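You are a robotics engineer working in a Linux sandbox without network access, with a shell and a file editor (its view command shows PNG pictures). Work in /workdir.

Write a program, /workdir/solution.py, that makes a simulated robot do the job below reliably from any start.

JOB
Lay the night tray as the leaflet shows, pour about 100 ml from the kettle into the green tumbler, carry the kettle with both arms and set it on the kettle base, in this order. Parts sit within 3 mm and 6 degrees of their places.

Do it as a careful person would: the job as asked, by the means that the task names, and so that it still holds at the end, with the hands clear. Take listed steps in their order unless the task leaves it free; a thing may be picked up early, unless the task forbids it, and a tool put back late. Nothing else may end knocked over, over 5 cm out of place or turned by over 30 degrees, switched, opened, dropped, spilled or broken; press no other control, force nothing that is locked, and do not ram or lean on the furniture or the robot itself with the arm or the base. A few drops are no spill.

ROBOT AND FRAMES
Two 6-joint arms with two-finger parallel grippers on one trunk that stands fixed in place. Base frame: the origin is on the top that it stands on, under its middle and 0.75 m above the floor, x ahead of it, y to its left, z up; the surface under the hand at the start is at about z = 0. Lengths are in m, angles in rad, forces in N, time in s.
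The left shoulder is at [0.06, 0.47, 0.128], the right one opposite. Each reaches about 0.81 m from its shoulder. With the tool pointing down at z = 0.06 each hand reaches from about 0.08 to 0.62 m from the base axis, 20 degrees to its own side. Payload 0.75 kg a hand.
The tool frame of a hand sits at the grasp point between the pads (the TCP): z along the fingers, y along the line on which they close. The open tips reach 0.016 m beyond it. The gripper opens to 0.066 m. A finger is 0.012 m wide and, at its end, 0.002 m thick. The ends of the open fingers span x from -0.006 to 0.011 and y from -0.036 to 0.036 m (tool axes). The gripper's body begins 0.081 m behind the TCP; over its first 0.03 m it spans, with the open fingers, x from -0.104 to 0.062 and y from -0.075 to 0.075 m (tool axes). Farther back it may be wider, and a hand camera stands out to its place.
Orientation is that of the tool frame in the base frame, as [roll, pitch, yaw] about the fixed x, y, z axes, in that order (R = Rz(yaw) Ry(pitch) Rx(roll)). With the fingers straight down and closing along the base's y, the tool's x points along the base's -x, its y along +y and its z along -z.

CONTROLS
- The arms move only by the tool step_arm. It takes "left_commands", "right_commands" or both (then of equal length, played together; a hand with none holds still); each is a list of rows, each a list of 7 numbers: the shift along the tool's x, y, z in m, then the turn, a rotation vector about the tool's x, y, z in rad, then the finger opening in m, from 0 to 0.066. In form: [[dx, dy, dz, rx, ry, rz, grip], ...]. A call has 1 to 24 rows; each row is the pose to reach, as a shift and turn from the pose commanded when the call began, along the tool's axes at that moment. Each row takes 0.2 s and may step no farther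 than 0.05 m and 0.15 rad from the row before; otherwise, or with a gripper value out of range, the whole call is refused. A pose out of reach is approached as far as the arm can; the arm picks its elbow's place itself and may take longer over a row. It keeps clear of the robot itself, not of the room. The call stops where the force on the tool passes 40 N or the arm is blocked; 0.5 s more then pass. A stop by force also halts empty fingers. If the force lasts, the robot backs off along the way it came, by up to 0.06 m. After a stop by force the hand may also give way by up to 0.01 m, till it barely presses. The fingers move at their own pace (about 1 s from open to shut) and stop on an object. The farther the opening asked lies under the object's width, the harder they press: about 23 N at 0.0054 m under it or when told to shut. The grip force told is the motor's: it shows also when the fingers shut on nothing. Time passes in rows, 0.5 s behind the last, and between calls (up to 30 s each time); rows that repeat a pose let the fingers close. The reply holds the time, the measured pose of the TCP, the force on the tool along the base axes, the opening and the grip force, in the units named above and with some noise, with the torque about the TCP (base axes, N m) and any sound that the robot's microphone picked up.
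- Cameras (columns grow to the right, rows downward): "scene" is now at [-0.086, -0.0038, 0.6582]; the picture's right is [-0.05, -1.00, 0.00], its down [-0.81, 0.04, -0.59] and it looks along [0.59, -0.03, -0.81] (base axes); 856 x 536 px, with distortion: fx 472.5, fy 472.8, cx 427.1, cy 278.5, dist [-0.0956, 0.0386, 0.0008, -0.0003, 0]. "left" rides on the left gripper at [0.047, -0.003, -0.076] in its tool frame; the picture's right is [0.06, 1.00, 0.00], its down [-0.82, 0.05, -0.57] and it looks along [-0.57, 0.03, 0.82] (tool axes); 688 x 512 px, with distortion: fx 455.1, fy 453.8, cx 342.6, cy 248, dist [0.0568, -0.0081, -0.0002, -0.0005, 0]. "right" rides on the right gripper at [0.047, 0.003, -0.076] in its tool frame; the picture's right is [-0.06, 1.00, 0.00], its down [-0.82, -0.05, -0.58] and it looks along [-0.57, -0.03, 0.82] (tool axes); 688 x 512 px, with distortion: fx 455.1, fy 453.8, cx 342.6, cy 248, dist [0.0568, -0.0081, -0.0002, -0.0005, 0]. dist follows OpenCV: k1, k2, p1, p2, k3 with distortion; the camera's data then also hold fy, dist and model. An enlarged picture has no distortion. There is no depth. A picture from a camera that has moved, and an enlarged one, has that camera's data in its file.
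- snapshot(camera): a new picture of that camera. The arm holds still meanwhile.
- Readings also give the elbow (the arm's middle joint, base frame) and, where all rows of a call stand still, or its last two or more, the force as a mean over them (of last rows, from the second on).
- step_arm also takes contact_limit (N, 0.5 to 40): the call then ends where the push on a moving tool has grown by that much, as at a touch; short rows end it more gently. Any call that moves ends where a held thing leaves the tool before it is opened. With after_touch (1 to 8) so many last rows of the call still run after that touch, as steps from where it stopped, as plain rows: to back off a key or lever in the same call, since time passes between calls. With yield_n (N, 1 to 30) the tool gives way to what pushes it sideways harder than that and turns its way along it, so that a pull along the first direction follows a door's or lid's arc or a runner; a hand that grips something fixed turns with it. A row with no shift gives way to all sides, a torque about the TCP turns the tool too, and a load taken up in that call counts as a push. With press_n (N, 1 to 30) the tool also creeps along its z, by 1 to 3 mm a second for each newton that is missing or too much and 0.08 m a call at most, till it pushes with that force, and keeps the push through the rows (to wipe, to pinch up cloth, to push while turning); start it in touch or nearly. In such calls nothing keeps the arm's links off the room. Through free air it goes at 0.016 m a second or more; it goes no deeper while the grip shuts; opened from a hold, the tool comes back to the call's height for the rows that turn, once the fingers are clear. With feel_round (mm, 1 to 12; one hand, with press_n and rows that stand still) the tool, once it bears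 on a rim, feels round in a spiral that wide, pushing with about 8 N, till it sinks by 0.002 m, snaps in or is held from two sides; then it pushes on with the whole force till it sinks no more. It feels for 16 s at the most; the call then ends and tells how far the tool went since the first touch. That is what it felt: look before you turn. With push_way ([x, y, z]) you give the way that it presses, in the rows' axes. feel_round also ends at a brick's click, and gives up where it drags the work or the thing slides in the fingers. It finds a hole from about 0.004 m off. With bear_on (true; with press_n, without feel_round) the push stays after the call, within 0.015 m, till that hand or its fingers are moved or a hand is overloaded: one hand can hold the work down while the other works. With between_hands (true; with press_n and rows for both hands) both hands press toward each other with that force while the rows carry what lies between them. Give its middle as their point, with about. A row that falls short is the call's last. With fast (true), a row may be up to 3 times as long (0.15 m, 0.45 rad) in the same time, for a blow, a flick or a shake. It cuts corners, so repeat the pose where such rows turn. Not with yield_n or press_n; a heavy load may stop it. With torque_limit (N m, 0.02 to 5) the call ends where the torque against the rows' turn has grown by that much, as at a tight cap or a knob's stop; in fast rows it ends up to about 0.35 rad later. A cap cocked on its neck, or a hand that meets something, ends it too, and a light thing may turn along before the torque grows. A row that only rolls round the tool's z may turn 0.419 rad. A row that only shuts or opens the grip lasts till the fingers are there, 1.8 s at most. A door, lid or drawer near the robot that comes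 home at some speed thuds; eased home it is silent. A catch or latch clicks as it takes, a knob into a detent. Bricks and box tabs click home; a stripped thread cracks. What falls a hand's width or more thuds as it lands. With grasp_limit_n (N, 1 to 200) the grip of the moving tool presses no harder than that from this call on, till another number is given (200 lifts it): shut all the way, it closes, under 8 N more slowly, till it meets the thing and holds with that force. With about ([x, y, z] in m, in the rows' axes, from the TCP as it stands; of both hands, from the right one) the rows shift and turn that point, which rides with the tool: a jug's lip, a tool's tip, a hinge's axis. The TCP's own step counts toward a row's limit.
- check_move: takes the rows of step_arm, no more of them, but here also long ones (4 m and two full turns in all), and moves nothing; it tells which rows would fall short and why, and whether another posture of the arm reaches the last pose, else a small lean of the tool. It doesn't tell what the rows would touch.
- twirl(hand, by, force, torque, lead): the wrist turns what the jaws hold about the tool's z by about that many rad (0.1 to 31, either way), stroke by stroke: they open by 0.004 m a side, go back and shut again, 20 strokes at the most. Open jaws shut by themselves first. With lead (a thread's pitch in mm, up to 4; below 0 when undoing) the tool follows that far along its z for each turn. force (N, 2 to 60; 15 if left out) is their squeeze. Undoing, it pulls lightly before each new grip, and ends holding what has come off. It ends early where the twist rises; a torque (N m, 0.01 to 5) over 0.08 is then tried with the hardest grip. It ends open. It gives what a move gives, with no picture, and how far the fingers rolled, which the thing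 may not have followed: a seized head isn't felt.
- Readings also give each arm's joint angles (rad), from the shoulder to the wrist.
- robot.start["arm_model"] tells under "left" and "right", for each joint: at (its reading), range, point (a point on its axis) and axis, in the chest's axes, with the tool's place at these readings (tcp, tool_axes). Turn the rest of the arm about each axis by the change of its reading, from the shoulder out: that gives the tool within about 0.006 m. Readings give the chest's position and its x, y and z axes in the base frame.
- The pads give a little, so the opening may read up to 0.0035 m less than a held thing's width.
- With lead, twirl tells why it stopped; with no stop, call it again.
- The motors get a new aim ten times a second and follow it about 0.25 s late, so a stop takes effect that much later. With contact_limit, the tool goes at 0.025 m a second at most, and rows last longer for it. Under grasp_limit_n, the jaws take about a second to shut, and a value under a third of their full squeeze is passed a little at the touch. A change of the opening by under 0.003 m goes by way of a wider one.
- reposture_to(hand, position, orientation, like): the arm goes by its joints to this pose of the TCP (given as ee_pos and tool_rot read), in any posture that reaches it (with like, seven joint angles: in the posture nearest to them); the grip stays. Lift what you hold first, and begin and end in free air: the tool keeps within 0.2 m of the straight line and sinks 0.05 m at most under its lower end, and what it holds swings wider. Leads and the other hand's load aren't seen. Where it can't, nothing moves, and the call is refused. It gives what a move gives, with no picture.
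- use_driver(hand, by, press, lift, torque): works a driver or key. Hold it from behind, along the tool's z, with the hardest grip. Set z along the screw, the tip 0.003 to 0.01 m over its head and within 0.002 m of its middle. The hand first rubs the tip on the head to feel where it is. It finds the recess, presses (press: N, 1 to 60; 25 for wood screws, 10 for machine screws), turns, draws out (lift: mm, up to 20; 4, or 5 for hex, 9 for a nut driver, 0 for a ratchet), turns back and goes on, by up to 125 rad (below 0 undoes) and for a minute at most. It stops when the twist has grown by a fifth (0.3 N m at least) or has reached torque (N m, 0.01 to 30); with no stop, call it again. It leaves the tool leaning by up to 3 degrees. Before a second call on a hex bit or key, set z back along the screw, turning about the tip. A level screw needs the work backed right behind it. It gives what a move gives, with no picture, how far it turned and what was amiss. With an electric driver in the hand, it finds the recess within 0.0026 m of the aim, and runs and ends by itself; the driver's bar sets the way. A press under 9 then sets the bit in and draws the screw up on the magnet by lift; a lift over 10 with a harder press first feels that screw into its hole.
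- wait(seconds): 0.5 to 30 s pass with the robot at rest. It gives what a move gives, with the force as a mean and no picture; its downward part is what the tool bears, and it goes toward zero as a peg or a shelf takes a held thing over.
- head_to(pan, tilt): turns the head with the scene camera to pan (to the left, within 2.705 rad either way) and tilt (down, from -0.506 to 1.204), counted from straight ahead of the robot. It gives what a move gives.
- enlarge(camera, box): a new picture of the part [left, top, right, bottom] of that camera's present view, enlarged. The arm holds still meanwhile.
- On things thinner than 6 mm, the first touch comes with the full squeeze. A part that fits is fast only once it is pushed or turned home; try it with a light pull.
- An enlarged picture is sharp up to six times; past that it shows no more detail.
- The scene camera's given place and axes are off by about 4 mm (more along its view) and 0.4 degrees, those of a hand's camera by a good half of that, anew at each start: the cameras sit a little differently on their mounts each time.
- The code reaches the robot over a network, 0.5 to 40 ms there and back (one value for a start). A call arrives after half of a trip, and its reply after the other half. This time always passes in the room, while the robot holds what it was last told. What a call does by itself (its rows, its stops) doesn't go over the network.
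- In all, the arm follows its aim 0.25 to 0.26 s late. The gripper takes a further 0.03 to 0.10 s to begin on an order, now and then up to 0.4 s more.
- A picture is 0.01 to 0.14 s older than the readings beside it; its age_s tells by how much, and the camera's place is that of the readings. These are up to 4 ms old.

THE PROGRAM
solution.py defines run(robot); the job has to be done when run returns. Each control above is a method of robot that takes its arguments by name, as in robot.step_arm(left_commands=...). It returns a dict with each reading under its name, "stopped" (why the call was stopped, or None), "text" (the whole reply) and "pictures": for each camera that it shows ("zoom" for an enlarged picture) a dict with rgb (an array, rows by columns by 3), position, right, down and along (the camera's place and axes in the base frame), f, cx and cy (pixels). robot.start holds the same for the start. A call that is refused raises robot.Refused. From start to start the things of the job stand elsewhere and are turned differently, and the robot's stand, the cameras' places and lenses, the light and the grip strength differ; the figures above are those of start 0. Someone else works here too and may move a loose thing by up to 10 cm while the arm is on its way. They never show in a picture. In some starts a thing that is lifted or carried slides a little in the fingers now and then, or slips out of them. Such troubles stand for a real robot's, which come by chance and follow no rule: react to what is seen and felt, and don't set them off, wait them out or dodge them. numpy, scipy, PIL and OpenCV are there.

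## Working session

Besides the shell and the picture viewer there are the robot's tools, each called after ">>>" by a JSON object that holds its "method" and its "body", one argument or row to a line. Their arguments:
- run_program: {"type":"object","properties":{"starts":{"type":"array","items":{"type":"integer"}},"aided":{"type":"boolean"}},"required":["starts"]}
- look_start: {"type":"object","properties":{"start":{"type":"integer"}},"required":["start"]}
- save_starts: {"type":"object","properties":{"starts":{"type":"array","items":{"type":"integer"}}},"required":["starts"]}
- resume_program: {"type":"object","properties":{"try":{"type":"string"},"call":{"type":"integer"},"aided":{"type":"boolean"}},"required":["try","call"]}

Start 0 reads:
clock: 0.0
left_ee_pos: [0.3241, 0.303, 0.3666]
left_tool_rot: [3.135, -0.007, 3.142]
left_contact_force: [0.0, 0.1, -0.5]
left_moment: [-0.03, 0.02, 0.01]
left_grip_width: 0.066
left_gripper_force: 0.0
left_joint angles: [0.565, -0.04, 0.0, 1.141, -0.002, 2.053, 0.564]
left_elbow: [0.1001, 0.4449, 0.43]
right_ee_pos: [0.3001, -0.4699, 0.3263]
right_tool_rot: [-3.14, -0.007, -3.139]
right_contact_force: [0.2, 0.3, -0.6]
right_moment: [0.0, 0.03, -0.02]
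right_grip_width: 0.066
right_gripper_force: 0.0
right_joint angles: [0.002, -0.337, 0.0, 1.585, -0.002, 1.901, -0.002]
right_elbow: [0.017, -0.4699, 0.4308]
chest position: [-0.0002, 0.0, 0.128]
chest axes: [[1.0, 0.0, 0.0], [0.0, 1.0, 0.0], [0.0, 0.0, 1.0]]
head pan, tilt: [-0.051, 0.937]
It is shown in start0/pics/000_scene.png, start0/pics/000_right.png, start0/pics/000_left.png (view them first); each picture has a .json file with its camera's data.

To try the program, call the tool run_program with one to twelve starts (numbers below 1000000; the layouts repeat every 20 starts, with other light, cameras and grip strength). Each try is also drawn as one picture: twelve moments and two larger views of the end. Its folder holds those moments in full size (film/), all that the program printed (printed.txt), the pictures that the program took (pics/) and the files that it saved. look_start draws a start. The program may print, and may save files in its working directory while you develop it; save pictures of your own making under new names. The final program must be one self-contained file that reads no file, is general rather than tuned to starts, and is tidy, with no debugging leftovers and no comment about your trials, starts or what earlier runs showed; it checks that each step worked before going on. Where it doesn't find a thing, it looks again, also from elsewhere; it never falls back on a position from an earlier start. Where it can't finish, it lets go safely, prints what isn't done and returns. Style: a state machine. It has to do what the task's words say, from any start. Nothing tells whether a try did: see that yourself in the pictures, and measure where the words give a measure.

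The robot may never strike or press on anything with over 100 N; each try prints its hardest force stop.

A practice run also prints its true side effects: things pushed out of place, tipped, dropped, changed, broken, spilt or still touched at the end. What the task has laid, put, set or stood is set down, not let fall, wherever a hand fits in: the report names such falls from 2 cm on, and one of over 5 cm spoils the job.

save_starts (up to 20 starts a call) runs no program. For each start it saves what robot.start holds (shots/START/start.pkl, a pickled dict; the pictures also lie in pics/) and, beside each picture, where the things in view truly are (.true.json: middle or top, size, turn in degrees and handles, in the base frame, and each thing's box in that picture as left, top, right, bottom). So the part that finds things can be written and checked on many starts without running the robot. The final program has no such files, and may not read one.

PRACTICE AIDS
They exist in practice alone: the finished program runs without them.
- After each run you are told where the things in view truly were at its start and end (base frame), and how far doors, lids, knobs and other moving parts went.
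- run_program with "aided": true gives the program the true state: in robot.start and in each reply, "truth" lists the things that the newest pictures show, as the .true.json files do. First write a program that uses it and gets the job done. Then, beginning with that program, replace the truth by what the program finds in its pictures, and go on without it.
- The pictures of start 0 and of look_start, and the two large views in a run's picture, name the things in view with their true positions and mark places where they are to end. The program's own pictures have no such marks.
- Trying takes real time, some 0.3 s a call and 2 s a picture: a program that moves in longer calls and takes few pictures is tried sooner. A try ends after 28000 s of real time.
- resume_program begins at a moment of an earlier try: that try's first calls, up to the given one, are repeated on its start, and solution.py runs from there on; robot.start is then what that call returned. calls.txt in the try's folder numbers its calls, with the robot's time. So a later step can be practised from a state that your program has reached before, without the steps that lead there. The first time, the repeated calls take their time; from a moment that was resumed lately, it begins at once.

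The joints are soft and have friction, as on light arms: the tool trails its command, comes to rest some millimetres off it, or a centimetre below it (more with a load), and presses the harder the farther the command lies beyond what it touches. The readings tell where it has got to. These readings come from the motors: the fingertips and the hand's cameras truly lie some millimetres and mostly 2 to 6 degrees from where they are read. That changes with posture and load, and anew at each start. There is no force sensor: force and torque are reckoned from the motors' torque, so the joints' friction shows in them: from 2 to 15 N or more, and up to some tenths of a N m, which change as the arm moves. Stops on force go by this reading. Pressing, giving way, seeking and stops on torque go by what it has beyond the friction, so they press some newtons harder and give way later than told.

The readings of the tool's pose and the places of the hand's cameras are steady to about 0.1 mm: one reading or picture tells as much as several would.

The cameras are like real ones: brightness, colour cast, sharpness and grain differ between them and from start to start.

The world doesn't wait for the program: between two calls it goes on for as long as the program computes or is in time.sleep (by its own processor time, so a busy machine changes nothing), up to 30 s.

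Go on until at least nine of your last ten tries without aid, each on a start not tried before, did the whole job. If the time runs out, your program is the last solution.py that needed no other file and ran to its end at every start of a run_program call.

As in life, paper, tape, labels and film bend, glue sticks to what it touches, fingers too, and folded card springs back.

```bash
cd /workdir; ls -laR . | head -50; cat start0/pics/*.json; nproc; free -g; python3 -V; pip list 2>/dev/null
```

```text
.:
total 16
drwxr-xr-x  4 agent agent 4096 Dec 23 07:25 .
drwxr-xr-x 22 root  root  4096 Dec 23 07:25 ..
drwxr-xr-x  2 agent agent 4096 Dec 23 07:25 pics
drwxr-xr-x  3 agent agent 4096 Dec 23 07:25 start0

./pics:
total 8
drwxr-xr-x 2 agent agent 4096 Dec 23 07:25 .
drwxr-xr-x 4 agent agent 4096 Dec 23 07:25 ..

./start0:
total 12
drwxr-xr-x 3 agent agent 4096 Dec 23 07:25 .
drwxr-xr-x 4 agent agent 4096 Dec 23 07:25 ..
drwxr-xr-x 2 agent agent 4096 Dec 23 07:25 pics

./start0/pics:
total 1448
drwxr-xr-x 2 agent agent   4096 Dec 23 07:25 .
drwxr-xr-x 3 agent agent   4096 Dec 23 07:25 ..
-rw-r--r-- 1 agent agent    274 Jan  1  1970 000_left.json
-rw-r--r-- 1 agent agent 397317 Jan  1  1970 000_left.png
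-rw-r--r-- 1 agent agent    279 Jan  1  1970 000_right.json
-rw-r--r-- 1 agent agent 383126 Jan  1  1970 000_right.png
-rw-r--r-- 1 agent agent    279 Jan  1  1970 000_scene.json
-rw-r--r-- 1 agent agent 671889 Jan  1  1970 000_scene.png
{"position": [0.2777, 0.3, 0.4427], "right": [-0.0598, 0.9982, 0.0077], "down": [0.8211, 0.0448, 0.569], "along": [0.5677, 0.0403, -0.8223], "f": 455.1, "cx": 342.6, "cy": 248.0, "fy": 453.8, "dist": [0.0568, -0.0081, -0.0002, -0.0005, 0], "model": "radial", "age_s": 0.086}{"position": [0.2531, -0.4665, 0.4024], "right": [0.0571, 0.9984, -0.0015], "down": [0.8209, -0.0461, 0.5693], "along": [0.5683, -0.0337, -0.8221], "f": 455.1, "cx": 342.6, "cy": 248.0, "fy": 453.8, "dist": [0.0568, -0.0081, -0.0002, -0.0005, 0], "model": "radial", "age_s": 0.1}{"position": [-0.086, -0.0038, 0.6582], "right": [-0.0503, -0.9987, 0.0], "down": [-0.8053, 0.0406, -0.5914], "along": [0.5907, -0.0298, -0.8064], "f": 472.5, "cx": 427.1, "cy": 278.5, "fy": 472.8, "dist": [-0.0956, 0.0386, 0.0008, -0.0003, 0], "model": "radial", "age_s": 0.094}2
               total        used        free      shared  buff/cache   available
Mem:               3           0           3           0           0           3
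Swap:              0           0           0
Python 3.13.15
```

View /workdir/start0/pics/000_scene.png

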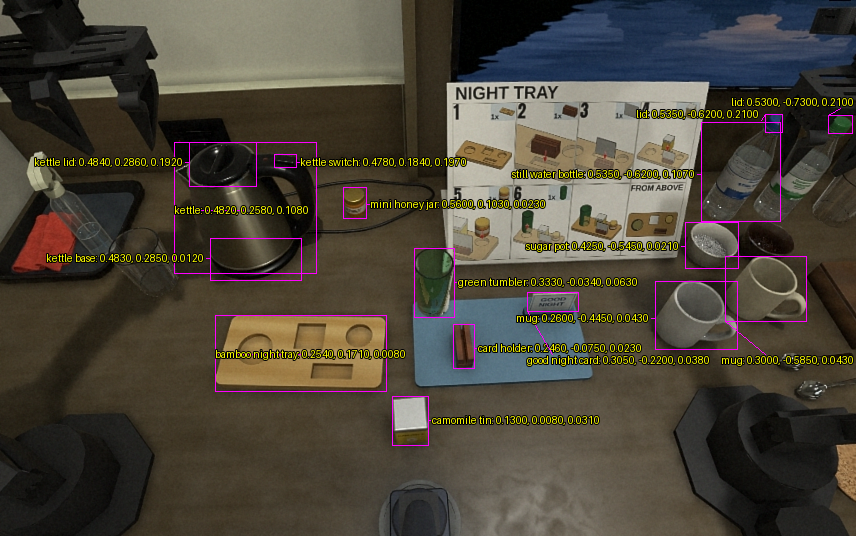

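View /workdir/start0/pics/000_left.png

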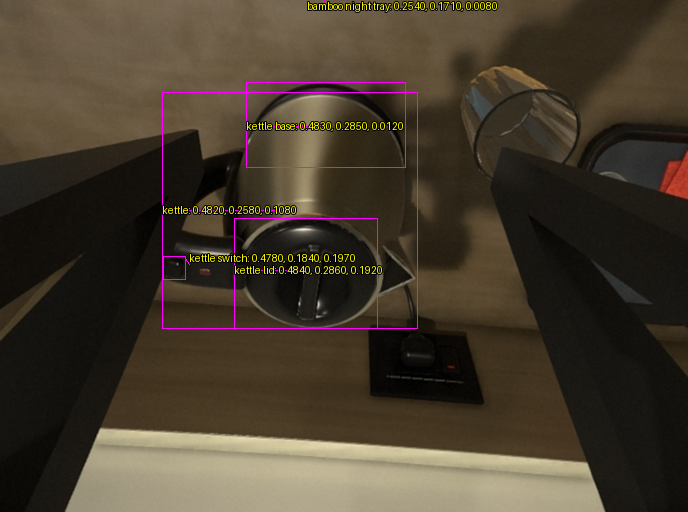

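View /workdir/start0/pics/000_right.png

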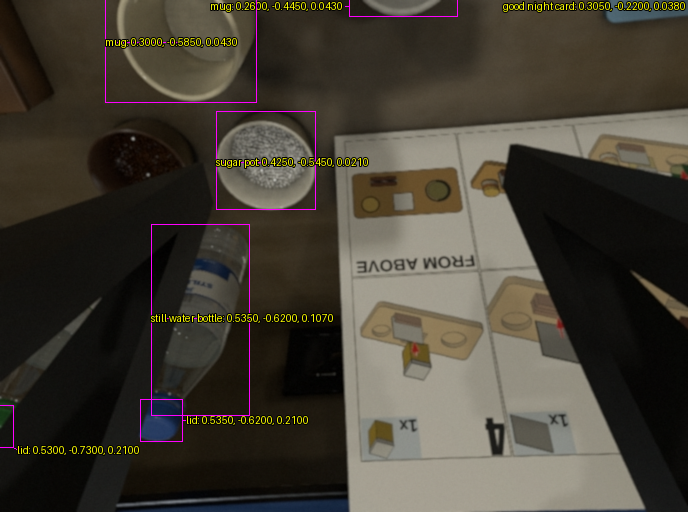

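>>> {"method": "save_starts", "body": {
  "starts": [0,1,2,3,4,5,6,7,8,9,10,11,12,13,14,15,16,17,18,19]
}}

```text
shots/0: start.pkl, pics/000_scene.true.json, pics/000_right.true.json, pics/000_left.true.json
shots/1: start.pkl, pics/000_scene.true.json, pics/000_right.true.json, pics/000_left.true.json
shots/2: start.pkl, pics/000_scene.true.json, pics/000_right.true.json, pics/000_left.true.json
shots/3: start.pkl, pics/000_scene.true.json, pics/000_right.true.json, pics/000_left.true.json
shots/4: start.pkl, pics/000_scene.true.json, pics/000_right.true.json, pics/000_left.true.json
shots/5: start.pkl, pics/000_scene.true.json, pics/000_right.true.json, pics/000_left.true.json
shots/6: start.pkl, pics/000_scene.true.json, pics/000_right.true.json, pics/000_left.true.json
shots/7: start.pkl, pics/000_scene.true.json, pics/000_right.true.json, pics/000_left.true.json
shots/8: start.pkl, pics/000_scene.true.json, pics/000_right.true.json, pics/000_left.true.json
shots/9: start.pkl, pics/000_scene.true.json, pics/000_right.true.json, pics/000_left.true.json
shots/10: start.pkl, pics/000_scene.true.json, pics/000_right.true.json, pics/000_left.true.json
shots/11: start.pkl, pics/000_scene.true.json, pics/000_right.true.json, pics/000_left.true.json
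shots/12: start.pkl, pics/000_scene.true.json, pics/000_right.true.json, pics/000_left.true.json
shots/13: start.pkl, pics/000_scene.true.json, pics/000_right.true.json, pics/000_left.true.json
shots/14: start.pkl, pics/000_scene.true.json, pics/000_right.true.json, pics/000_left.true.json
shots/15: start.pkl, pics/000_scene.true.json, pics/000_right.true.json, pics/000_left.true.json
shots/16: start.pkl, pics/000_scene.true.json, pics/000_right.true.json, pics/000_left.true.json
shots/17: start.pkl, pics/000_scene.true.json, pics/000_right.true.json, pics/000_left.true.json
shots/18: start.pkl, pics/000_scene.true.json, pics/000_right.true.json, pics/000_left.true.json
shots/19: start.pkl, pics/000_scene.true.json, pics/000_right.true.json, pics/000_left.true.json
```

```bash
cd /workdir; ls -R shots | head -30; python3 -c "
import numpy, scipy, cv2, PIL; print(numpy.__version__, scipy.__version__, cv2.__version__, PIL.__version__)"; python3 -c "import matplotlib" ; cat shots/0/pics/*scene.true.json
```

```text
shots:
0
1
10
11
12
13
14
15
16
17
18
19
2
3
4
5
6
7
8
9

shots/0:
pics
start.pkl

shots/0/pics:
000_left.json
000_left.png
000_left.true.json
2.3.5 1.16.1 4.12.0 12.3.0
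{"time_s": 0.0, "things": [{"name": "bamboo night tray", "centre": [0.254, 0.171, 0.008], "size": [0.25, 0.12, 0.015], "yaw": -93.0, "tilt": 0, "foot_top_z": [0.0, 0.015], "box": [215, 315, 386, 391]}, {"name": "green tumbler", "centre": [0.333, -0.034, 0.063], "size": [0.059, 0.058, 0.11], "yaw": -134.0, "tilt": 0, "foot_top_z": [0.008, 0.118], "box": [414, 248, 454, 317]}, {"name": "camomile tin", "centre": [0.13, 0.008, 0.031], "size": [0.045, 0.045, 0.062], "yaw": -178.0, "tilt": 0, "foot_top_z": [0.0, 0.062], "box": [392, 396, 428, 445]}, {"name": "mini honey jar", "centre": [0.56, 0.103, 0.023], "size": [0.04, 0.04, 0.045], "yaw": 165.0, "tilt": 0, "foot_top_z": [0.0, 0.045], "box": [343, 187, 366, 218]}, {"name": "card holder", "centre": [0.246, -0.075, 0.023], "size": [0.06, 0.024, 0.03], "yaw": 1.0, "tilt": 0, "foot_top_z": [0.008, 0.038], "box": [453, 324, 474, 368]}, {"name": "good night card", "centre": [0.305, -0.22, 0.038], "size": [0.07, 0.002, 0.06], "yaw": -90.0, "tilt": 0, "foot_top_z": [0.008, 0.068], "box": [527, 292, 578, 311]}, {"name": "kettle", "centre": [0.482, 0.258, 0.108], "size": [0.211, 0.156, 0.185], "yaw": -93.0, "tilt": 0, "foot_top_z": [0.015, 0.2], "handles": [[0.477, 0.164, 0.127]], "box": [174, 142, 316, 273]}, {"name": "kettle base", "centre": [0.483, 0.285, 0.012], "size": [0.166, 0.166, 0.024], "yaw": -93.0, "tilt": 0, "foot_top_z": [0.0, 0.024], "box": [210, 238, 301, 280]}, {"name": "kettle lid", "centre": [0.484, 0.286, 0.192], "handles": [[0.484, 0.286, 0.2]], "moves": "turns", "axis": [1.0, -0.05, 0.0], "pivot": [0.481, 0.237, 0.199], "now": -0.0, "shut_open": [0.0, 80.0], "box": [189, 142, 256, 186]}, {"name": "kettle switch", "centre": [0.478, 0.184, 0.197], "handles": [[0.478, 0.174, 0.201]], "moves": "turns", "axis": [1.0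, -0.05, 0.0], "pivot": [0.479, 0.198, 0.204], "now": 0.0, "shut_open": [0.0, 14.0], "box": [274, 154, 296, 167]}, {"name": "mug", "centre": [0.26, -0.445, 0.043], "size": [0.108, 0.074, 0.085], "yaw": -125.0, "tilt": 0, "foot_top_z": [0.0, 0.085], "handles": [[0.232, -0.486, 0.05]], "box": [655, 281, 737, 349]}, {"name": "lid", "centre": [0.535, -0.62, 0.21], "size": [0.032, 0.032, 0.013], "yaw": -80.0, "tilt": 0, "foot_top_z": [0.204, 0.217], "box": [765, 114, 782, 132]}, {"name": "mug", "centre": [0.3, -0.585, 0.043], "size": [0.108, 0.074, 0.085], "yaw": -140.0, "tilt": 0, "foot_top_z": [0.0, 0.085], "handles": [[0.262, -0.617, 0.05]], "box": [725, 256, 806, 321]}, {"name": "sugar pot", "centre": [0.425, -0.545, 0.021], "size": [0.084, 0.082, 0.042], "yaw": -90.0, "tilt": 0, "foot_top_z": [0.0, 0.042], "box": [685, 222, 738, 268]}, {"name": "lid", "centre": [0.53, -0.73, 0.21], "size": [0.032, 0.032, 0.013], "yaw": -110.0, "tilt": 0, "foot_top_z": [0.204, 0.217], "box": [828, 115, 852, 133]}, {"name": "still water bottle", "centre": [0.535, -0.62, 0.107], "size": [0.064, 0.064, 0.213], "yaw": -80.0, "tilt": 0, "foot_top_z": [0.0, 0.213], "box": [701, 122, 780, 221]}]}Traceback (most recent call last):
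  File "<string>", line 1, in <module>
    import matplotlib
ModuleNotFoundError: No module named 'matplotlib'
```

```bash
cd /workdir; cat > /tmp/a.py <<'E'
import json,pickle,numpy as np
for s in range(20):
    t=json.load(open(f'shots/{s}/pics/000_scene.true.json'))
    print('---',s)
    for o in t['things']:
        if o['name'] in('lid','mug','sugar pot','still water bottle','kettle switch','kettle lid'):continue
        print('  ',o['name'],o['centre'],o.get('size'),o.get('yaw'),o.get('tilt'),o.get('foot_top_z'),o.get('handles',''))
d=pickle.load(open('shots/0/start.pkl','rb'))
for k,v in d.items():
    if k=='pictures':
        for c,p in v.items(): print(c,{a:(b if a!='rgb' else b.shape) for a,b in p.items()})
    else: print(k,repr(v))
E
python3 /tmp/a.py
```

```text
--- 0
   bamboo night tray [0.254, 0.171, 0.008] [0.25, 0.12, 0.015] -93.0 0 [0.0, 0.015] 
   green tumbler [0.333, -0.034, 0.063] [0.059, 0.058, 0.11] -134.0 0 [0.008, 0.118] 
   camomile tin [0.13, 0.008, 0.031] [0.045, 0.045, 0.062] -178.0 0 [0.0, 0.062] 
   mini honey jar [0.56, 0.103, 0.023] [0.04, 0.04, 0.045] 165.0 0 [0.0, 0.045] 
   card holder [0.246, -0.075, 0.023] [0.06, 0.024, 0.03] 1.0 0 [0.008, 0.038] 
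   good night card [0.305, -0.22, 0.038] [0.07, 0.002, 0.06] -90.0 0 [0.008, 0.068] 
   kettle [0.482, 0.258, 0.108] [0.211, 0.156, 0.185] -93.0 0 [0.015, 0.2] [[0.477, 0.164, 0.127]]
   kettle base [0.483, 0.285, 0.012] [0.166, 0.166, 0.024] -93.0 0 [0.0, 0.024] 
--- 1
   bamboo night tray [0.223, 0.114, 0.008] [0.25, 0.12, 0.015] -87.0 0 [0.0, 0.015] 
   green tumbler [0.105, -0.055, 0.027] [0.059, 0.058, 0.11] 80.0 88 [-0.009, 0.063] 
   camomile tin [0.273, -0.153, 0.039] [0.045, 0.045, 0.062] 100.0 0 [0.008, 0.07] 
   mini honey jar [0.366, -0.284, 0.023] [0.04, 0.04, 0.045] -135.0 0 [0.0, 0.045] 
   card holder [0.225, -0.27, 0.023] [0.06, 0.024, 0.03] -90.0 0 [0.008, 0.038] 
   good night card [0.305, -0.27, 0.038] [0.07, 0.002, 0.06] -90.0 0 [0.008, 0.068] 
   kettle [0.482, 0.208, 0.108] [0.211, 0.156, 0.185] -93.0 0 [0.015, 0.2] [[0.477, 0.114, 0.127]]
   kettle base [0.483, 0.235, 0.012] [0.166, 0.166, 0.024] -93.0 0 [0.0, 0.024] 
   night tray leaflet [0.512, -0.325, 0.133] [0.42, 0.193, 0.265] -90.0 0 [0.0, 0.265] 
--- 2
   bamboo night tray [0.261, 0.071, 0.008] [0.25, 0.12, 0.015] -98.0 0 [0.0, 0.015] 
   green tumbler [0.287, -0.131, 0.063] [0.059, 0.058, 0.11] 178.0 0 [0.008, 0.118] 
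   camomile tin [0.167, -0.136, 0.035] [0.045, 0.045, 0.062] -139.0 10 [-0.001, 0.072] 
   mini honey jar [0.427, -0.095, 0.023] [0.04, 0.04, 0.045] -15.0 0 [0.0, 0.045] 
   card holder [0.292, -0.219, 0.023] [0.06, 0.024, 0.03] 8.0 0 [0.008, 0.038] 
   good night card [0.305, -0.32, 0.038] [0.07, 0.002, 0.06] -90.0 0 [0.008, 0.068] 
   kettle [0.482, 0.158, 0.108] [0.211, 0.156, 0.185] -93.0 0 [0.015, 0.2] [[0.477, 0.064, 0.127]]
   kettle base [0.483, 0.185, 0.012] [0.166, 0.166, 0.024] -93.0 0 [0.0, 0.024] 
   night tray leaflet [0.512, -0.375, 0.133] [0.42, 0.193, 0.265] -90.0 0 [0.0, 0.265] 
   night board [0.265, -0.235, 0.011] [0.27, 0.15, 0.022] -90.0 0 [0.0, 0.022] 
--- 3
   bamboo night tray [0.265, 0.066, 0.008] [0.25, 0.12, 0.015] -92.0 0 [0.0, 0.015] 
   green tumbler [0.296, -0.121, 0.063] [0.059, 0.058, 0.11] 175.0 0 [0.008, 0.118] 
   camomile tin [0.228, -0.21, 0.039] [0.045, 0.045, 0.062] 144.0 0 [0.008, 0.07] 
   mini honey jar [0.171, -0.14, 0.026] [0.04, 0.04, 0.045] -167.0 14 [-0.001, 0.054] 
   card holder [0.37, -0.342, 0.015] [0.06, 0.024, 0.03] -104.0 0 [0.0, 0.03] 
   good night card [0.305, -0.32, 0.038] [0.07, 0.002, 0.06] -90.0 0 [0.008, 0.068] 
   kettle [0.482, 0.158, 0.108] [0.211, 0.156, 0.185] -93.0 0 [0.015, 0.2] [[0.477, 0.064, 0.127]]
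   kettle base [0.483, 0.185, 0.012] [0.166, 0.166, 0.024] -93.0 0 [0.0, 0.024] 
   coiled cord [0.423, 0.641, 0.264] None None None None 
   hair dryer [0.46, 0.624, 0.418] [0.075, 0.147, 0.216] -89.0 0 [0.31, 0.526] [[0.469, 0.623, 0.4]]
   spray trigger [0.452, 0.498, 0.167] None None None None [[0.457, 0.499, 0.158]]
   spray bottle [0.429, 0.494, 0.103] [0.067, 0.043, 0.199] -170.0 0 [0.004, 0.203] 
   glass [0.405, 0.344, 0.05] [0.08, 0.078, 0.1] -70.0 0 [0.0, 0.1] 
   night board [0.265, -0.235, 0.011] [0.27, 0.15, 0.022] -90.0 0 [0.0, 0.022] 
--- 4
   bamboo night tray [0.257, 0.171, 0.008] [0.25, 0.12, 0.015] -90.0 0 [0.0, 0.015] 
   green tumbler [0.393, 0.016, 0.055] [0.059, 0.058, 0.11] 102.0 0 [0.0, 0.11] 
   camomile tin [0.372, -0.206, 0.034] [0.045, 0.045, 0.062] -33.0 10 [-0.001, 0.068] 
   mini honey jar [0.129, 0.004, 0.023] [0.04, 0.04, 0.045] -88.0 0 [0.0, 0.045] 
   card holder [0.221, -0.118, 0.023] [0.06, 0.024, 0.03] -8.0 0 [0.008, 0.038] 
   good night card [0.305, -0.22, 0.038] [0.07, 0.002, 0.06] -90.0 0 [0.008, 0.068] 
   kettle [0.482, 0.258, 0.108] [0.211, 0.156, 0.185] -93.0 0 [0.015, 0.2] [[0.477, 0.164, 0.127]]
   kettle base [0.483, 0.285, 0.012] [0.166, 0.166, 0.024] -93.0 0 [0.0, 0.024] 
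--- 5
   bamboo night tray [0.199, 0.016, 0.008] [0.25, 0.12, 0.015] -97.0 0 [0.0, 0.015] 
   green tumbler [0.031, -0.108, 0.055] [0.059, 0.058, 0.11] -106.0 0 [0.0, 0.11] 
   camomile tin [0.323, -0.443, 0.031] [0.045, 0.045, 0.062] 77.0 0 [0.0, 0.062] 
   mini honey jar [0.371, -0.111, 0.023] [0.04, 0.04, 0.045] -129.0 0 [0.0, 0.045] 
   card holder [0.284, -0.161, 0.023] [0.06, 0.024, 0.03] 57.0 0 [0.008, 0.038] 
   good night card [0.255, -0.37, 0.038] [0.07, 0.002, 0.06] -90.0 0 [0.008, 0.068] 
   kettle [0.432, 0.108, 0.108] [0.211, 0.156, 0.185] -93.0 0 [0.015, 0.2] [[0.427, 0.014, 0.127]]
   kettle base [0.434, 0.135, 0.012] [0.166, 0.166, 0.024] -93.0 0 [0.0, 0.024] 
   hair dryer switch [0.401, 0.564, 0.378] None None None None [[0.399, 0.561, 0.379]]
   coiled cord [0.373, 0.591, 0.264] None None None None 
   hair dryer [0.41, 0.574, 0.418] [0.075, 0.147, 0.216] -89.0 0 [0.31, 0.526] [[0.419, 0.573, 0.4]]
   spray trigger [0.39, 0.418, 0.167] None None None None [[0.395, 0.42, 0.158]]
   spray bottle [0.369, 0.408, 0.103] [0.067, 0.043, 0.199] -154.0 0 [0.004, 0.203] 
   red cloth [0.366, 0.514, 0.011] None None None None 
--- 6
   bamboo night tray [0.264, 0.123, 0.008] [0.25, 0.12, 0.015] -89.0 0 [0.0, 0.015] 
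   green tumbler [0.092, 0.093, 0.055] [0.059, 0.058, 0.11] -42.0 0 [0.0, 0.11] 
   camomile tin [0.201, -0.128, 0.039] [0.045, 0.045, 0.062] 162.0 0 [0.008, 0.07] 
   mini honey jar [0.242, -0.058, 0.031] [0.04, 0.04, 0.045] -66.0 0 [0.008, 0.053] 
   card holder [0.444, -0.052, 0.015] [0.06, 0.024, 0.03] -43.0 0 [0.0, 0.03] 
   good night card [0.305, -0.27, 0.038] [0.07, 0.002, 0.06] -90.0 0 [0.008, 0.068] 
   kettle [0.482, 0.208, 0.108] [0.211, 0.156, 0.185] -93.0 0 [0.015, 0.2] [[0.477, 0.114, 0.127]]
   kettle base [0.483, 0.235, 0.012] [0.166, 0.166, 0.024] -93.0 0 [0.0, 0.024] 
   night tray leaflet [0.512, -0.325, 0.133] [0.42, 0.193, 0.265] -90.0 0 [0.0, 0.265] 
   glass [0.405, 0.394, 0.05] [0.08, 0.078, 0.1] -70.0 0 [0.0, 0.1] 
   spray trigger [0.497, 0.525, 0.167] None None None None [[0.503, 0.526, 0.158]]
--- 7
   bamboo night tray [0.27, 0.155, 0.008] [0.25, 0.12, 0.015] -103.0 0 [0.0, 0.015] 
   green tumbler [0.16, -0.043, 0.059] [0.059, 0.058, 0.11] 118.0 10 [-0.003, 0.12] 
   camomile tin [0.372, -0.085, 0.031] [0.045, 0.045, 0.062] -164.0 0 [0.0, 0.062] 
   mini honey jar [0.363, -0.185, 0.025] [0.04, 0.04, 0.045] 66.0 10 [-0.002, 0.052] 
   card holder [0.225, -0.22, 0.023] [0.06, 0.024, 0.03] -90.0 0 [0.008, 0.038] 
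   good night card [0.305, -0.22, 0.038] [0.07, 0.002, 0.06] -90.0 0 [0.008, 0.068] 
   kettle [0.482, 0.258, 0.108] [0.211, 0.156, 0.185] -93.0 0 [0.015, 0.2] [[0.477, 0.164, 0.127]]
   kettle base [0.483, 0.285, 0.012] [0.166, 0.166, 0.024] -93.0 0 [0.0, 0.024] 
--- 8
   bamboo night tray [0.27, 0.121, 0.008] [0.25, 0.12, 0.015] -94.0 0 [0.0, 0.015] 
   green tumbler [0.434, -0.079, 0.028] [0.059, 0.058, 0.11] -86.0 88 [-0.014, 0.069] 
   camomile tin [0.37, -0.185, 0.031] [0.045, 0.045, 0.062] 92.0 0 [0.0, 0.062] 
   mini honey jar [0.24, -0.129, 0.031] [0.04, 0.04, 0.045] -85.0 0 [0.008, 0.053] 
   card holder [0.362, -0.389, 0.015] [0.06, 0.024, 0.03] 20.0 0 [0.0, 0.03] 
   good night card [0.305, -0.27, 0.038] [0.07, 0.002, 0.06] -90.0 0 [0.008, 0.068] 
   kettle [0.482, 0.208, 0.108] [0.211, 0.156, 0.185] -93.0 0 [0.015, 0.2] [[0.477, 0.114, 0.127]]
   kettle base [0.483, 0.235, 0.012] [0.166, 0.166, 0.024] -93.0 0 [0.0, 0.024] 
   night tray leaflet [0.512, -0.325, 0.133] [0.42, 0.193, 0.265] -90.0 0 [0.0, 0.265] 
--- 9
   bamboo night tray [0.26, 0.16, 0.008] [0.25, 0.12, 0.015] -90.0 0 [0.0, 0.015] 
   green tumbler [0.304, -0.026, 0.063] [0.059, 0.058, 0.11] -169.0 0 [0.008, 0.118] 
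   camomile tin [0.464, 0.047, 0.031] [0.045, 0.045, 0.062] 31.0 0 [0.0, 0.062] 
   mini honey jar [0.157, 0.08, 0.023] [0.04, 0.04, 0.045] 143.0 0 [0.0, 0.045] 
   card holder [0.225, -0.22, 0.023] [0.06, 0.024, 0.03] -90.0 0 [0.008, 0.038] 
   good night card [0.305, -0.22, 0.038] [0.07, 0.002, 0.06] -90.0 0 [0.008, 0.068] 
   kettle [0.482, 0.258, 0.108] [0.211, 0.156, 0.185] -93.0 0 [0.015, 0.2] [[0.477, 0.164, 0.127]]
   kettle base [0.483, 0.285, 0.012] [0.166, 0.166, 0.024] -93.0 0 [0.0, 0.024] 
   teaspoon [0.2, -0.645, 0.007] [0.14, 0.029, 0.014] 94.0 0 [0.0, 0.014] [[0.201, -0.664, 0.007]]
--- 10
   bamboo night tray [0.17, 0.076, 0.008] [0.25, 0.12, 0.015] -109.0 0 [0.0, 0.015] 
   green tumbler [0.051, -0.202, 0.055] [0.059, 0.058, 0.11] -20.0 0 [0.0, 0.11] 
   camomile tin [0.322, -0.188, 0.031] [0.045, 0.045, 0.062] -82.0 0 [0.0, 0.062] 
   mini honey jar [0.358, -0.112, 0.023] [0.04, 0.04, 0.045] -104.0 0 [0.0, 0.045] 
   card holder [0.319, -0.292, 0.018] [0.06, 0.024, 0.03] -54.0 23 [0.0, 0.037] 
   good night card [0.255, -0.32, 0.038] [0.07, 0.002, 0.06] -90.0 0 [0.008, 0.068] 
   kettle [0.432, 0.158, 0.108] [0.211, 0.156, 0.185] -93.0 0 [0.015, 0.2] [[0.427, 0.064, 0.127]]
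   kettle base [0.433, 0.185, 0.012] [0.166, 0.166, 0.024] -93.0 0 [0.0, 0.024] 
   coiled cord [0.373, 0.641, 0.264] None None None None 
   spray trigger [0.414, 0.488, 0.167] None None None None [[0.42, 0.49, 0.158]]
   hair dryer [0.41, 0.624, 0.418] [0.075, 0.147, 0.216] -89.0 0 [0.31, 0.526] [[0.419, 0.623, 0.4]]
   spray bottle [0.393, 0.479, 0.103] [0.067, 0.043, 0.199] -158.0 0 [0.004, 0.203] 
   night tray leaflet [0.462, -0.377, 0.133] [0.42, 0.193, 0.265] -90.0 0 [0.0, 0.265] 
   glass [0.355, 0.344, 0.05] [0.08, 0.078, 0.1] -70.0 0 [0.0, 0.1] 
--- 11
   bamboo night tray [0.22, 0.145, 0.008] [0.25, 0.12, 0.015] -5.0 0 [0.0, 0.015] 
   green tumbler [0.436, -0.135, 0.027] [0.059, 0.058, 0.11] -78.0 88 [-0.014, 0.069] 
   camomile tin [0.267, -0.124, 0.039] [0.045, 0.045, 0.062] -123.0 0 [0.008, 0.07] 
   mini honey jar [0.153, -0.194, 0.023] [0.04, 0.04, 0.045] 107.0 0 [0.0, 0.045] 
   card holder [0.172, -0.123, 0.02] [0.06, 0.024, 0.03] 174.0 10 [0.0, 0.04] 
   good night card [0.305, -0.32, 0.038] [0.07, 0.002, 0.06] -90.0 0 [0.008, 0.068] 
   kettle [0.482, 0.158, 0.108] [0.211, 0.156, 0.185] -93.0 0 [0.015, 0.2] [[0.477, 0.064, 0.127]]
   kettle base [0.483, 0.185, 0.012] [0.166, 0.166, 0.024] -93.0 0 [0.0, 0.024] 
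   night tray leaflet [0.512, -0.375, 0.133] [0.42, 0.193, 0.265] -90.0 0 [0.0, 0.265] 
   glass [0.405, 0.344, 0.05] [0.08, 0.078, 0.1] -70.0 0 [0.0, 0.1] 
--- 12
   bamboo night tray [0.26, 0.06, 0.008] [0.25, 0.12, 0.015] -90.0 0 [0.0, 0.015] 
   green tumbler [0.152, -0.045, 0.055] [0.059, 0.058, 0.11] -1.0 0 [0.0, 0.11] 
   camomile tin [0.464, -0.023, 0.031] [0.045, 0.045, 0.062] 113.0 0 [0.0, 0.062] 
   mini honey jar [0.365, -0.163, 0.023] [0.04, 0.04, 0.045] 147.0 0 [0.0, 0.045] 
   card holder [0.089, -0.166, 0.015] [0.06, 0.024, 0.03] 41.0 0 [0.0, 0.03] 
   good night card [0.305, -0.32, 0.038] [0.07, 0.002, 0.06] -90.0 0 [0.008, 0.068] 
   kettle [0.482, 0.158, 0.108] [0.211, 0.156, 0.185] -93.0 0 [0.015, 0.2] [[0.477, 0.064, 0.127]]
   kettle base [0.483, 0.185, 0.012] [0.166, 0.166, 0.024] -93.0 0 [0.0, 0.024] 
   night tray leaflet [0.512, -0.375, 0.133] [0.42, 0.193, 0.265] -90.0 0 [0.0, 0.265] 
   night board [0.265, -0.235, 0.011] [0.27, 0.15, 0.022] -90.0 0 [0.0, 0.022] 
--- 13
   bamboo night tray [0.269, 0.076, 0.008] [0.25, 0.12, 0.015] -87.0 0 [0.0, 0.015] 
   green tumbler [0.091, -0.106, 0.027] [0.059, 0.058, 0.11] -101.0 88 [-0.015, 0.07] 
   camomile tin [0.126, 0.0, 0.031] [0.045, 0.045, 0.062] 162.0 0 [0.0, 0.062] 
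   mini honey jar [0.372, -0.22, 0.023] [0.04, 0.04, 0.045] -102.0 0 [0.0, 0.045] 
   card holder [0.36, -0.095, 0.02] [0.06, 0.024, 0.03] -3.0 10 [0.0, 0.04] 
   good night card [0.305, -0.32, 0.038] [0.07, 0.002, 0.06] -90.0 0 [0.008, 0.068] 
   kettle [0.482, 0.158, 0.108] [0.211, 0.156, 0.185] -93.0 0 [0.015, 0.2] [[0.477, 0.064, 0.127]]
   kettle base [0.483, 0.185, 0.012] [0.166, 0.166, 0.024] -93.0 0 [0.0, 0.024] 
   night tray leaflet [0.512, -0.375, 0.133] [0.42, 0.193, 0.265] -90.0 0 [0.0, 0.265] 
   glass [0.405, 0.344, 0.05] [0.08, 0.078, 0.1] -70.0 0 [0.0, 0.1] 
--- 14
   bamboo night tray [0.266, 0.161, 0.008] [0.25, 0.12, 0.015] -86.0 0 [0.0, 0.015] 
   green tumbler [0.257, -0.07, 0.063] [0.059, 0.058, 0.11] 135.0 0 [0.008, 0.118] 
   camomile tin [0.137, -0.03, 0.031] [0.045, 0.045, 0.062] 7.0 0 [0.0, 0.062] 
   mini honey jar [0.468, 0.087, 0.023] [0.04, 0.04, 0.045] -161.0 0 [0.0, 0.045] 
   card holder [0.225, -0.22, 0.023] [0.06, 0.024, 0.03] -90.0 0 [0.008, 0.038] 
   good night card [0.305, -0.22, 0.038] [0.07, 0.002, 0.06] -90.0 0 [0.008, 0.068] 
   kettle [0.482, 0.258, 0.108] [0.211, 0.156, 0.185] -93.0 0 [0.015, 0.2] [[0.477, 0.164, 0.127]]
   kettle base [0.483, 0.285, 0.012] [0.166, 0.166, 0.024] -93.0 0 [0.0, 0.024] 
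   night tray leaflet [0.5, -0.275, 0.133] [0.42, 0.193, 0.265] -91.0 0 [0.0, 0.265] 
--- 15
   bamboo night tray [0.249, 0.075, 0.008] [0.25, 0.12, 0.015] -85.0 0 [0.0, 0.015] 
   green tumbler [0.275, -0.113, 0.063] [0.059, 0.058, 0.11] -105.0 0 [0.008, 0.118] 
   camomile tin [0.366, -0.239, 0.035] [0.045, 0.045, 0.062] -166.0 14 [-0.001, 0.07] 
   mini honey jar [0.161, -0.096, 0.023] [0.04, 0.04, 0.045] -110.0 0 [0.0, 0.045] 
   card holder [0.082, -0.202, 0.015] [0.06, 0.024, 0.03] -90.0 0 [0.0, 0.03] 
   good night card [0.305, -0.32, 0.038] [0.07, 0.002, 0.06] -90.0 0 [0.008, 0.068] 
   kettle [0.482, 0.158, 0.108] [0.211, 0.156, 0.185] -93.0 0 [0.015, 0.2] [[0.477, 0.064, 0.127]]
   kettle base [0.483, 0.185, 0.012] [0.166, 0.166, 0.024] -93.0 0 [0.0, 0.024] 
   night tray leaflet [0.512, -0.375, 0.133] [0.42, 0.193, 0.265] -90.0 0 [0.0, 0.265] 
   night board [0.265, -0.235, 0.011] [0.27, 0.15, 0.022] -90.0 0 [0.0, 0.022] 
--- 16
   bamboo night tray [0.19, 0.01, 0.008] [0.25, 0.12, 0.015] -82.0 0 [0.0, 0.015] 
   green tumbler [0.374, -0.144, 0.055] [0.059, 0.058, 0.11] 30.0 0 [0.0, 0.11] 
   camomile tin [0.116, -0.22, 0.035] [0.045, 0.045, 0.062] 114.0 17 [-0.001, 0.071] 
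   mini honey jar [0.272, -0.256, 0.031] [0.04, 0.04, 0.045] -149.0 0 [0.008, 0.053] 
   card holder [0.278, -0.18, 0.023] [0.06, 0.024, 0.03] 34.0 0 [0.008, 0.038] 
   good night card [0.255, -0.37, 0.038] [0.07, 0.002, 0.06] -90.0 0 [0.008, 0.068] 
   kettle [0.432, 0.108, 0.108] [0.211, 0.156, 0.185] -93.0 0 [0.015, 0.2] [[0.427, 0.014, 0.127]]
   kettle base [0.434, 0.135, 0.012] [0.166, 0.166, 0.024] -93.0 0 [0.0, 0.024] 
   coiled cord [0.373, 0.591, 0.264] None None None None 
   spray trigger [0.443, 0.42, 0.167] None None None None [[0.448, 0.422, 0.158]]
   spray bottle [0.422, 0.413, 0.103] [0.067, 0.043, 0.199] -160.0 0 [0.004, 0.203] 
   glass [0.355, 0.294, 0.05] [0.08, 0.078, 0.1] -70.0 0 [0.0, 0.1] 
   red cloth [0.43, 0.519, 0.011] None None None None 
   night board [0.215, -0.285, 0.011] [0.27, 0.15, 0.022] -90.0 0 [0.0, 0.022] 
--- 17
   bamboo night tray [0.26, 0.16, 0.008] [0.25, 0.12, 0.015] -90.0 0 [0.0, 0.015] 
   green tumbler [0.131, 0.12, 0.055] [0.059, 0.058, 0.11] -68.0 0 [0.0, 0.11] 
   camomile tin [0.101, 0.015, 0.031] [0.045, 0.045, 0.062] 152.0 0 [0.0, 0.062] 
   mini honey jar [0.379, -0.059, 0.02] [0.04, 0.04, 0.045] 89.0 90 [-0.003, 0.043] 
   card holder [0.387, -0.258, 0.015] [0.06, 0.024, 0.03] -90.0 0 [0.0, 0.03] 
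   good night card [0.305, -0.22, 0.038] [0.07, 0.002, 0.06] -90.0 0 [0.008, 0.068] 
   kettle [0.482, 0.258, 0.108] [0.211, 0.156, 0.185] -93.0 0 [0.015, 0.2] [[0.477, 0.164, 0.127]]
   kettle base [0.483, 0.285, 0.012] [0.166, 0.166, 0.024] -93.0 0 [0.0, 0.024] 
   night tray leaflet [0.512, -0.275, 0.133] [0.42, 0.193, 0.265] -90.0 0 [0.0, 0.265] 
--- 18
   bamboo night tray [0.228, 0.171, 0.008] [0.25, 0.12, 0.015] -77.0 0 [0.0, 0.015] 
   green tumbler [0.268, -0.103, 0.063] [0.059, 0.058, 0.11] 112.0 0 [0.008, 0.118] 
   camomile tin [0.37, -0.029, 0.035] [0.045, 0.045, 0.062] -135.0 9 [-0.001, 0.07] 
   mini honey jar [0.109, -0.032, 0.023] [0.04, 0.04, 0.045] 33.0 0 [0.0, 0.045] 
   card holder [0.201, -0.062, 0.023] [0.06, 0.024, 0.03] -86.0 0 [0.008, 0.038] 
   good night card [0.305, -0.22, 0.038] [0.07, 0.002, 0.06] -90.0 0 [0.008, 0.068] 
   kettle [0.482, 0.258, 0.108] [0.211, 0.156, 0.185] -93.0 0 [0.015, 0.2] [[0.477, 0.164, 0.127]]
   kettle base [0.483, 0.285, 0.012] [0.166, 0.166, 0.024] -93.0 0 [0.0, 0.024] 
--- 19
   bamboo night tray [0.225, 0.111, 0.008] [0.25, 0.12, 0.015] -102.0 0 [0.0, 0.015] 
   green tumbler [0.265, -0.09, 0.063] [0.059, 0.058, 0.11] -90.0 0 [0.008, 0.118] 
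   camomile tin [0.388, -0.107, 0.022] [0.045, 0.045, 0.062] 133.0 89 [-0.001, 0.045] 
   mini honey jar [0.365, -0.06, 0.023] [0.04, 0.04, 0.045] -43.0 0 [0.0, 0.045] 
   card holder [0.347, -0.365, 0.015] [0.06, 0.024, 0.03] 95.0 0 [0.0, 0.03] 
   good night card [0.305, -0.27, 0.038] [0.07, 0.002, 0.06] -90.0 0 [0.008, 0.068] 
   kettle [0.482, 0.208, 0.108] [0.211, 0.156, 0.185] -93.0 0 [0.015, 0.2] [[0.477, 0.114, 0.127]]
   kettle base [0.483, 0.235, 0.012] [0.166, 0.166, 0.024] -93.0 0 [0.0, 0.024] 
   night tray leaflet [0.512, -0.325, 0.133] [0.42, 0.193, 0.265] -90.0 0 [0.0, 0.265] 
stopped None
text 'clock: 0.0\nleft_ee_pos: [0.3241, 0.303, 0.3666]\nleft_tool_rot: [3.135, -0.007, 3.142]\nleft_contact_force: [0.0, 0.1, -0.5]\nleft_moment: [-0.03, 0.02, 0.01]\nleft_grip_width: 0.066\nleft_gripper_force: 0.0\nleft_joint angles: [0.565, -0.04, 0.0, 1.141, -0.002, 2.053, 0.564]\nleft_elbow: [0.1001, 0.4449, 0.43]\nright_ee_pos: [0.3001, -0.4699, 0.3263]\nright_tool_rot: [-3.14, -0.007, -3.139]\nright_contact_force: [0.2, 0.3, -0.6]\nright_moment: [0.0, 0.03, -0.02]\nright_grip_width: 0.066\nright_gripper_force: 0.0\nright_joint angles: [0.002, -0.337, 0.0, 1.585, -0.002, 1.901, -0.002]\nright_elbow: [0.017, -0.4699, 0.4308]\nchest position: [-0.0002, 0.0, 0.128]\nchest axes: [[1.0, 0.0, 0.0], [0.0, 1.0, 0.0], [0.0, 0.0, 1.0]]\nhead pan, tilt: [-0.051, 0.937]'
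clock 0.0
left_ee_pos [0.3241, 0.303, 0.3666]
left_tool_rot [3.135, -0.007, 3.142]
left_contact_force [0.0, 0.1, -0.5]
left_moment [-0.03, 0.02, 0.01]
left_grip_width 0.066
left_gripper_force 0.0
left_joint angles [0.565, -0.04, 0.0, 1.141, -0.002, 2.053, 0.564]
left_elbow [0.1001, 0.4449, 0.43]
right_ee_pos [0.3001, -0.4699, 0.3263]
right_tool_rot [-3.14, -0.007, -3.139]
right_contact_force [0.2, 0.3, -0.6]
right_moment [0.0, 0.03, -0.02]
right_grip_width 0.066
right_gripper_force 0.0
right_joint angles [0.002, -0.337, 0.0, 1.585, -0.002, 1.901, -0.002]
right_elbow [0.017, -0.4699, 0.4308]
chest position [-0.0002, 0.0, 0.128]
chest axes [[1.0, 0.0, 0.0], [0.0, 1.0, 0.0], [0.0, 0.0, 1.0]]
head pan, tilt [-0.051, 0.937]
scene {'position': array([-0.086 , -0.0038,  0.6582]), 'right': array([-0.0503, -0.9987,  0.    ]), 'down': array([-0.8053,  0.0406, -0.5914]), 'along': array([ 0.5907, -0.0298, -0.8064]), 'f': 472.5, 'cx': 427.1, 'cy': 278.5, 'fy': 472.8, 'dist': array([-0.0956,  0.0386,  0.0008, -0.0003,  0.    ]), 'model': 'radial', 'age_s': 0.094, 'rgb': (536, 856, 3)}
right {'position': array([ 0.2531, -0.4665,  0.4024]), 'right': array([ 0.0571,  0.9984, -0.0015]), 'down': array([ 0.8209, -0.0461,  0.5693]), 'along': array([ 0.5683, -0.0337, -0.8221]), 'f': 455.1, 'cx': 342.6, 'cy': 248.0, 'fy': 453.8, 'dist': array([ 0.0568, -0.0081, -0.0002, -0.0005,  0.    ]), 'model': 'radial', 'age_s': 0.1, 'rgb': (512, 688, 3)}
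left {'position': array([0.2777, 0.3   , 0.4427]), 'right': array([-0.0598,  0.9982,  0.0077]), 'down': array([0.8211, 0.0448, 0.569 ]), 'along': array([ 0.5677,  0.0403, -0.8223]), 'f': 455.1, 'cx': 342.6, 'cy': 248.0, 'fy': 453.8, 'dist': array([ 0.0568, -0.0081, -0.0002, -0.0005,  0.    ]), 'model': 'radial', 'age_s': 0.086, 'rgb': (512, 688, 3)}
arm_model {'left': {'at': [0.56531, -0.04102, 0.0, 1.14075, -0.0014, 2.05233, 0.56374], 'range': [[-3.05433, 3.05433], [-1.81514, 1.22173], [0.0, 0.0], [0.03491, 3.10669], [-3.05433, 3.05433], [-1.8326, 2.19911], [-3.05433, 3.05433]], 'point': [[0.06, 0.47, -0.048], [0.06, 0.47, 0.0], [0.06, 0.47, 0.0], [0.0999, 0.4447, 0.3022], [0.2504, 0.3493, 0.393], [0.3256, 0.3015, 0.4384], [0.3248, 0.3022, 0.3337]], 'axis': [[0.0, 0.0, -1.0], [0.5356, 0.8445, 0.0], [0.0, 0.0, 0.0], [0.5356, 0.8445, 0.0], [-0.7525, 0.4773, -0.4539], [0.5351, 0.8448, 0.0013], [0.0081, -0.0067, 0.9999]], 'slides': [False, False, False, False, False, False, False], 'tcp': [0.3241, 0.3029, 0.2387], 'tool_axes': [[-1.0, 0.0001, 0.0073], [0.0001, 1.0, 0.0067], [-0.0073, 0.0067, -1.0]]}, 'right': {'at': [0.00175, -0.3365, 0.0, 1.58406, -0.00157, 1.90119, -0.00262], 'range': [[-3.05433, 3.05433], [-1.81514, 1.22173], [0.0, 0.0], [0.03491, 3.10669], [-3.05433, 3.05433], [-1.8326, 2.19911], [-3.05433, 3.05433]], 'point': [[0.06, -0.47, -0.048], [0.06, -0.47, 0.0], [0.06, -0.47, 0.0], [0.0172, -0.4701, 0.3029], [0.2068, -0.4697, 0.3664], [0.3016, -0.4696, 0.3981], [0.3009, -0.4697, 0.2934]], 'axis': [[0.0, 0.0, 1.0], [-0.0017, 1.0, 0.0], [0.0, 0.0, 0.0], [-0.0017, 1.0, 0.0], [0.9482, 0.0016, 0.3176], [-0.0012, 1.0, -0.0015], [-0.0073, -0.0015, -1.0]], 'slides': [False, False, False, False, False, False, False], 'tcp': [0.3002, -0.4699, 0.1984], 'tool_axes': [[-1.0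, -0.003, 0.0065], [-0.003, 1.0, -0.0015], [-0.0065, -0.0015, -1.0]]}}
```

```bash
cd /workdir; mkdir -p v; python3 -c "
import cv2,numpy as np,pickle
for g in range(5):
    ims=[]
    for s in range(g*4,g*4+4):
        d=pickle.load(open(f'shots/{s}/start.pkl','rb'))
        im=d['pictures']['scene']['rgb'][:,:,::-1].copy()
        cv2.putText(im,str(s),(10,30),0,1,(0,255,255),2)
        ims.append(im)
    cv2.imwrite(f'v/m{g}.png',np.vstack([np.hstack(ims[:2]),np.hstack(ims[2:])]))
"
```

```text
(no output)
```

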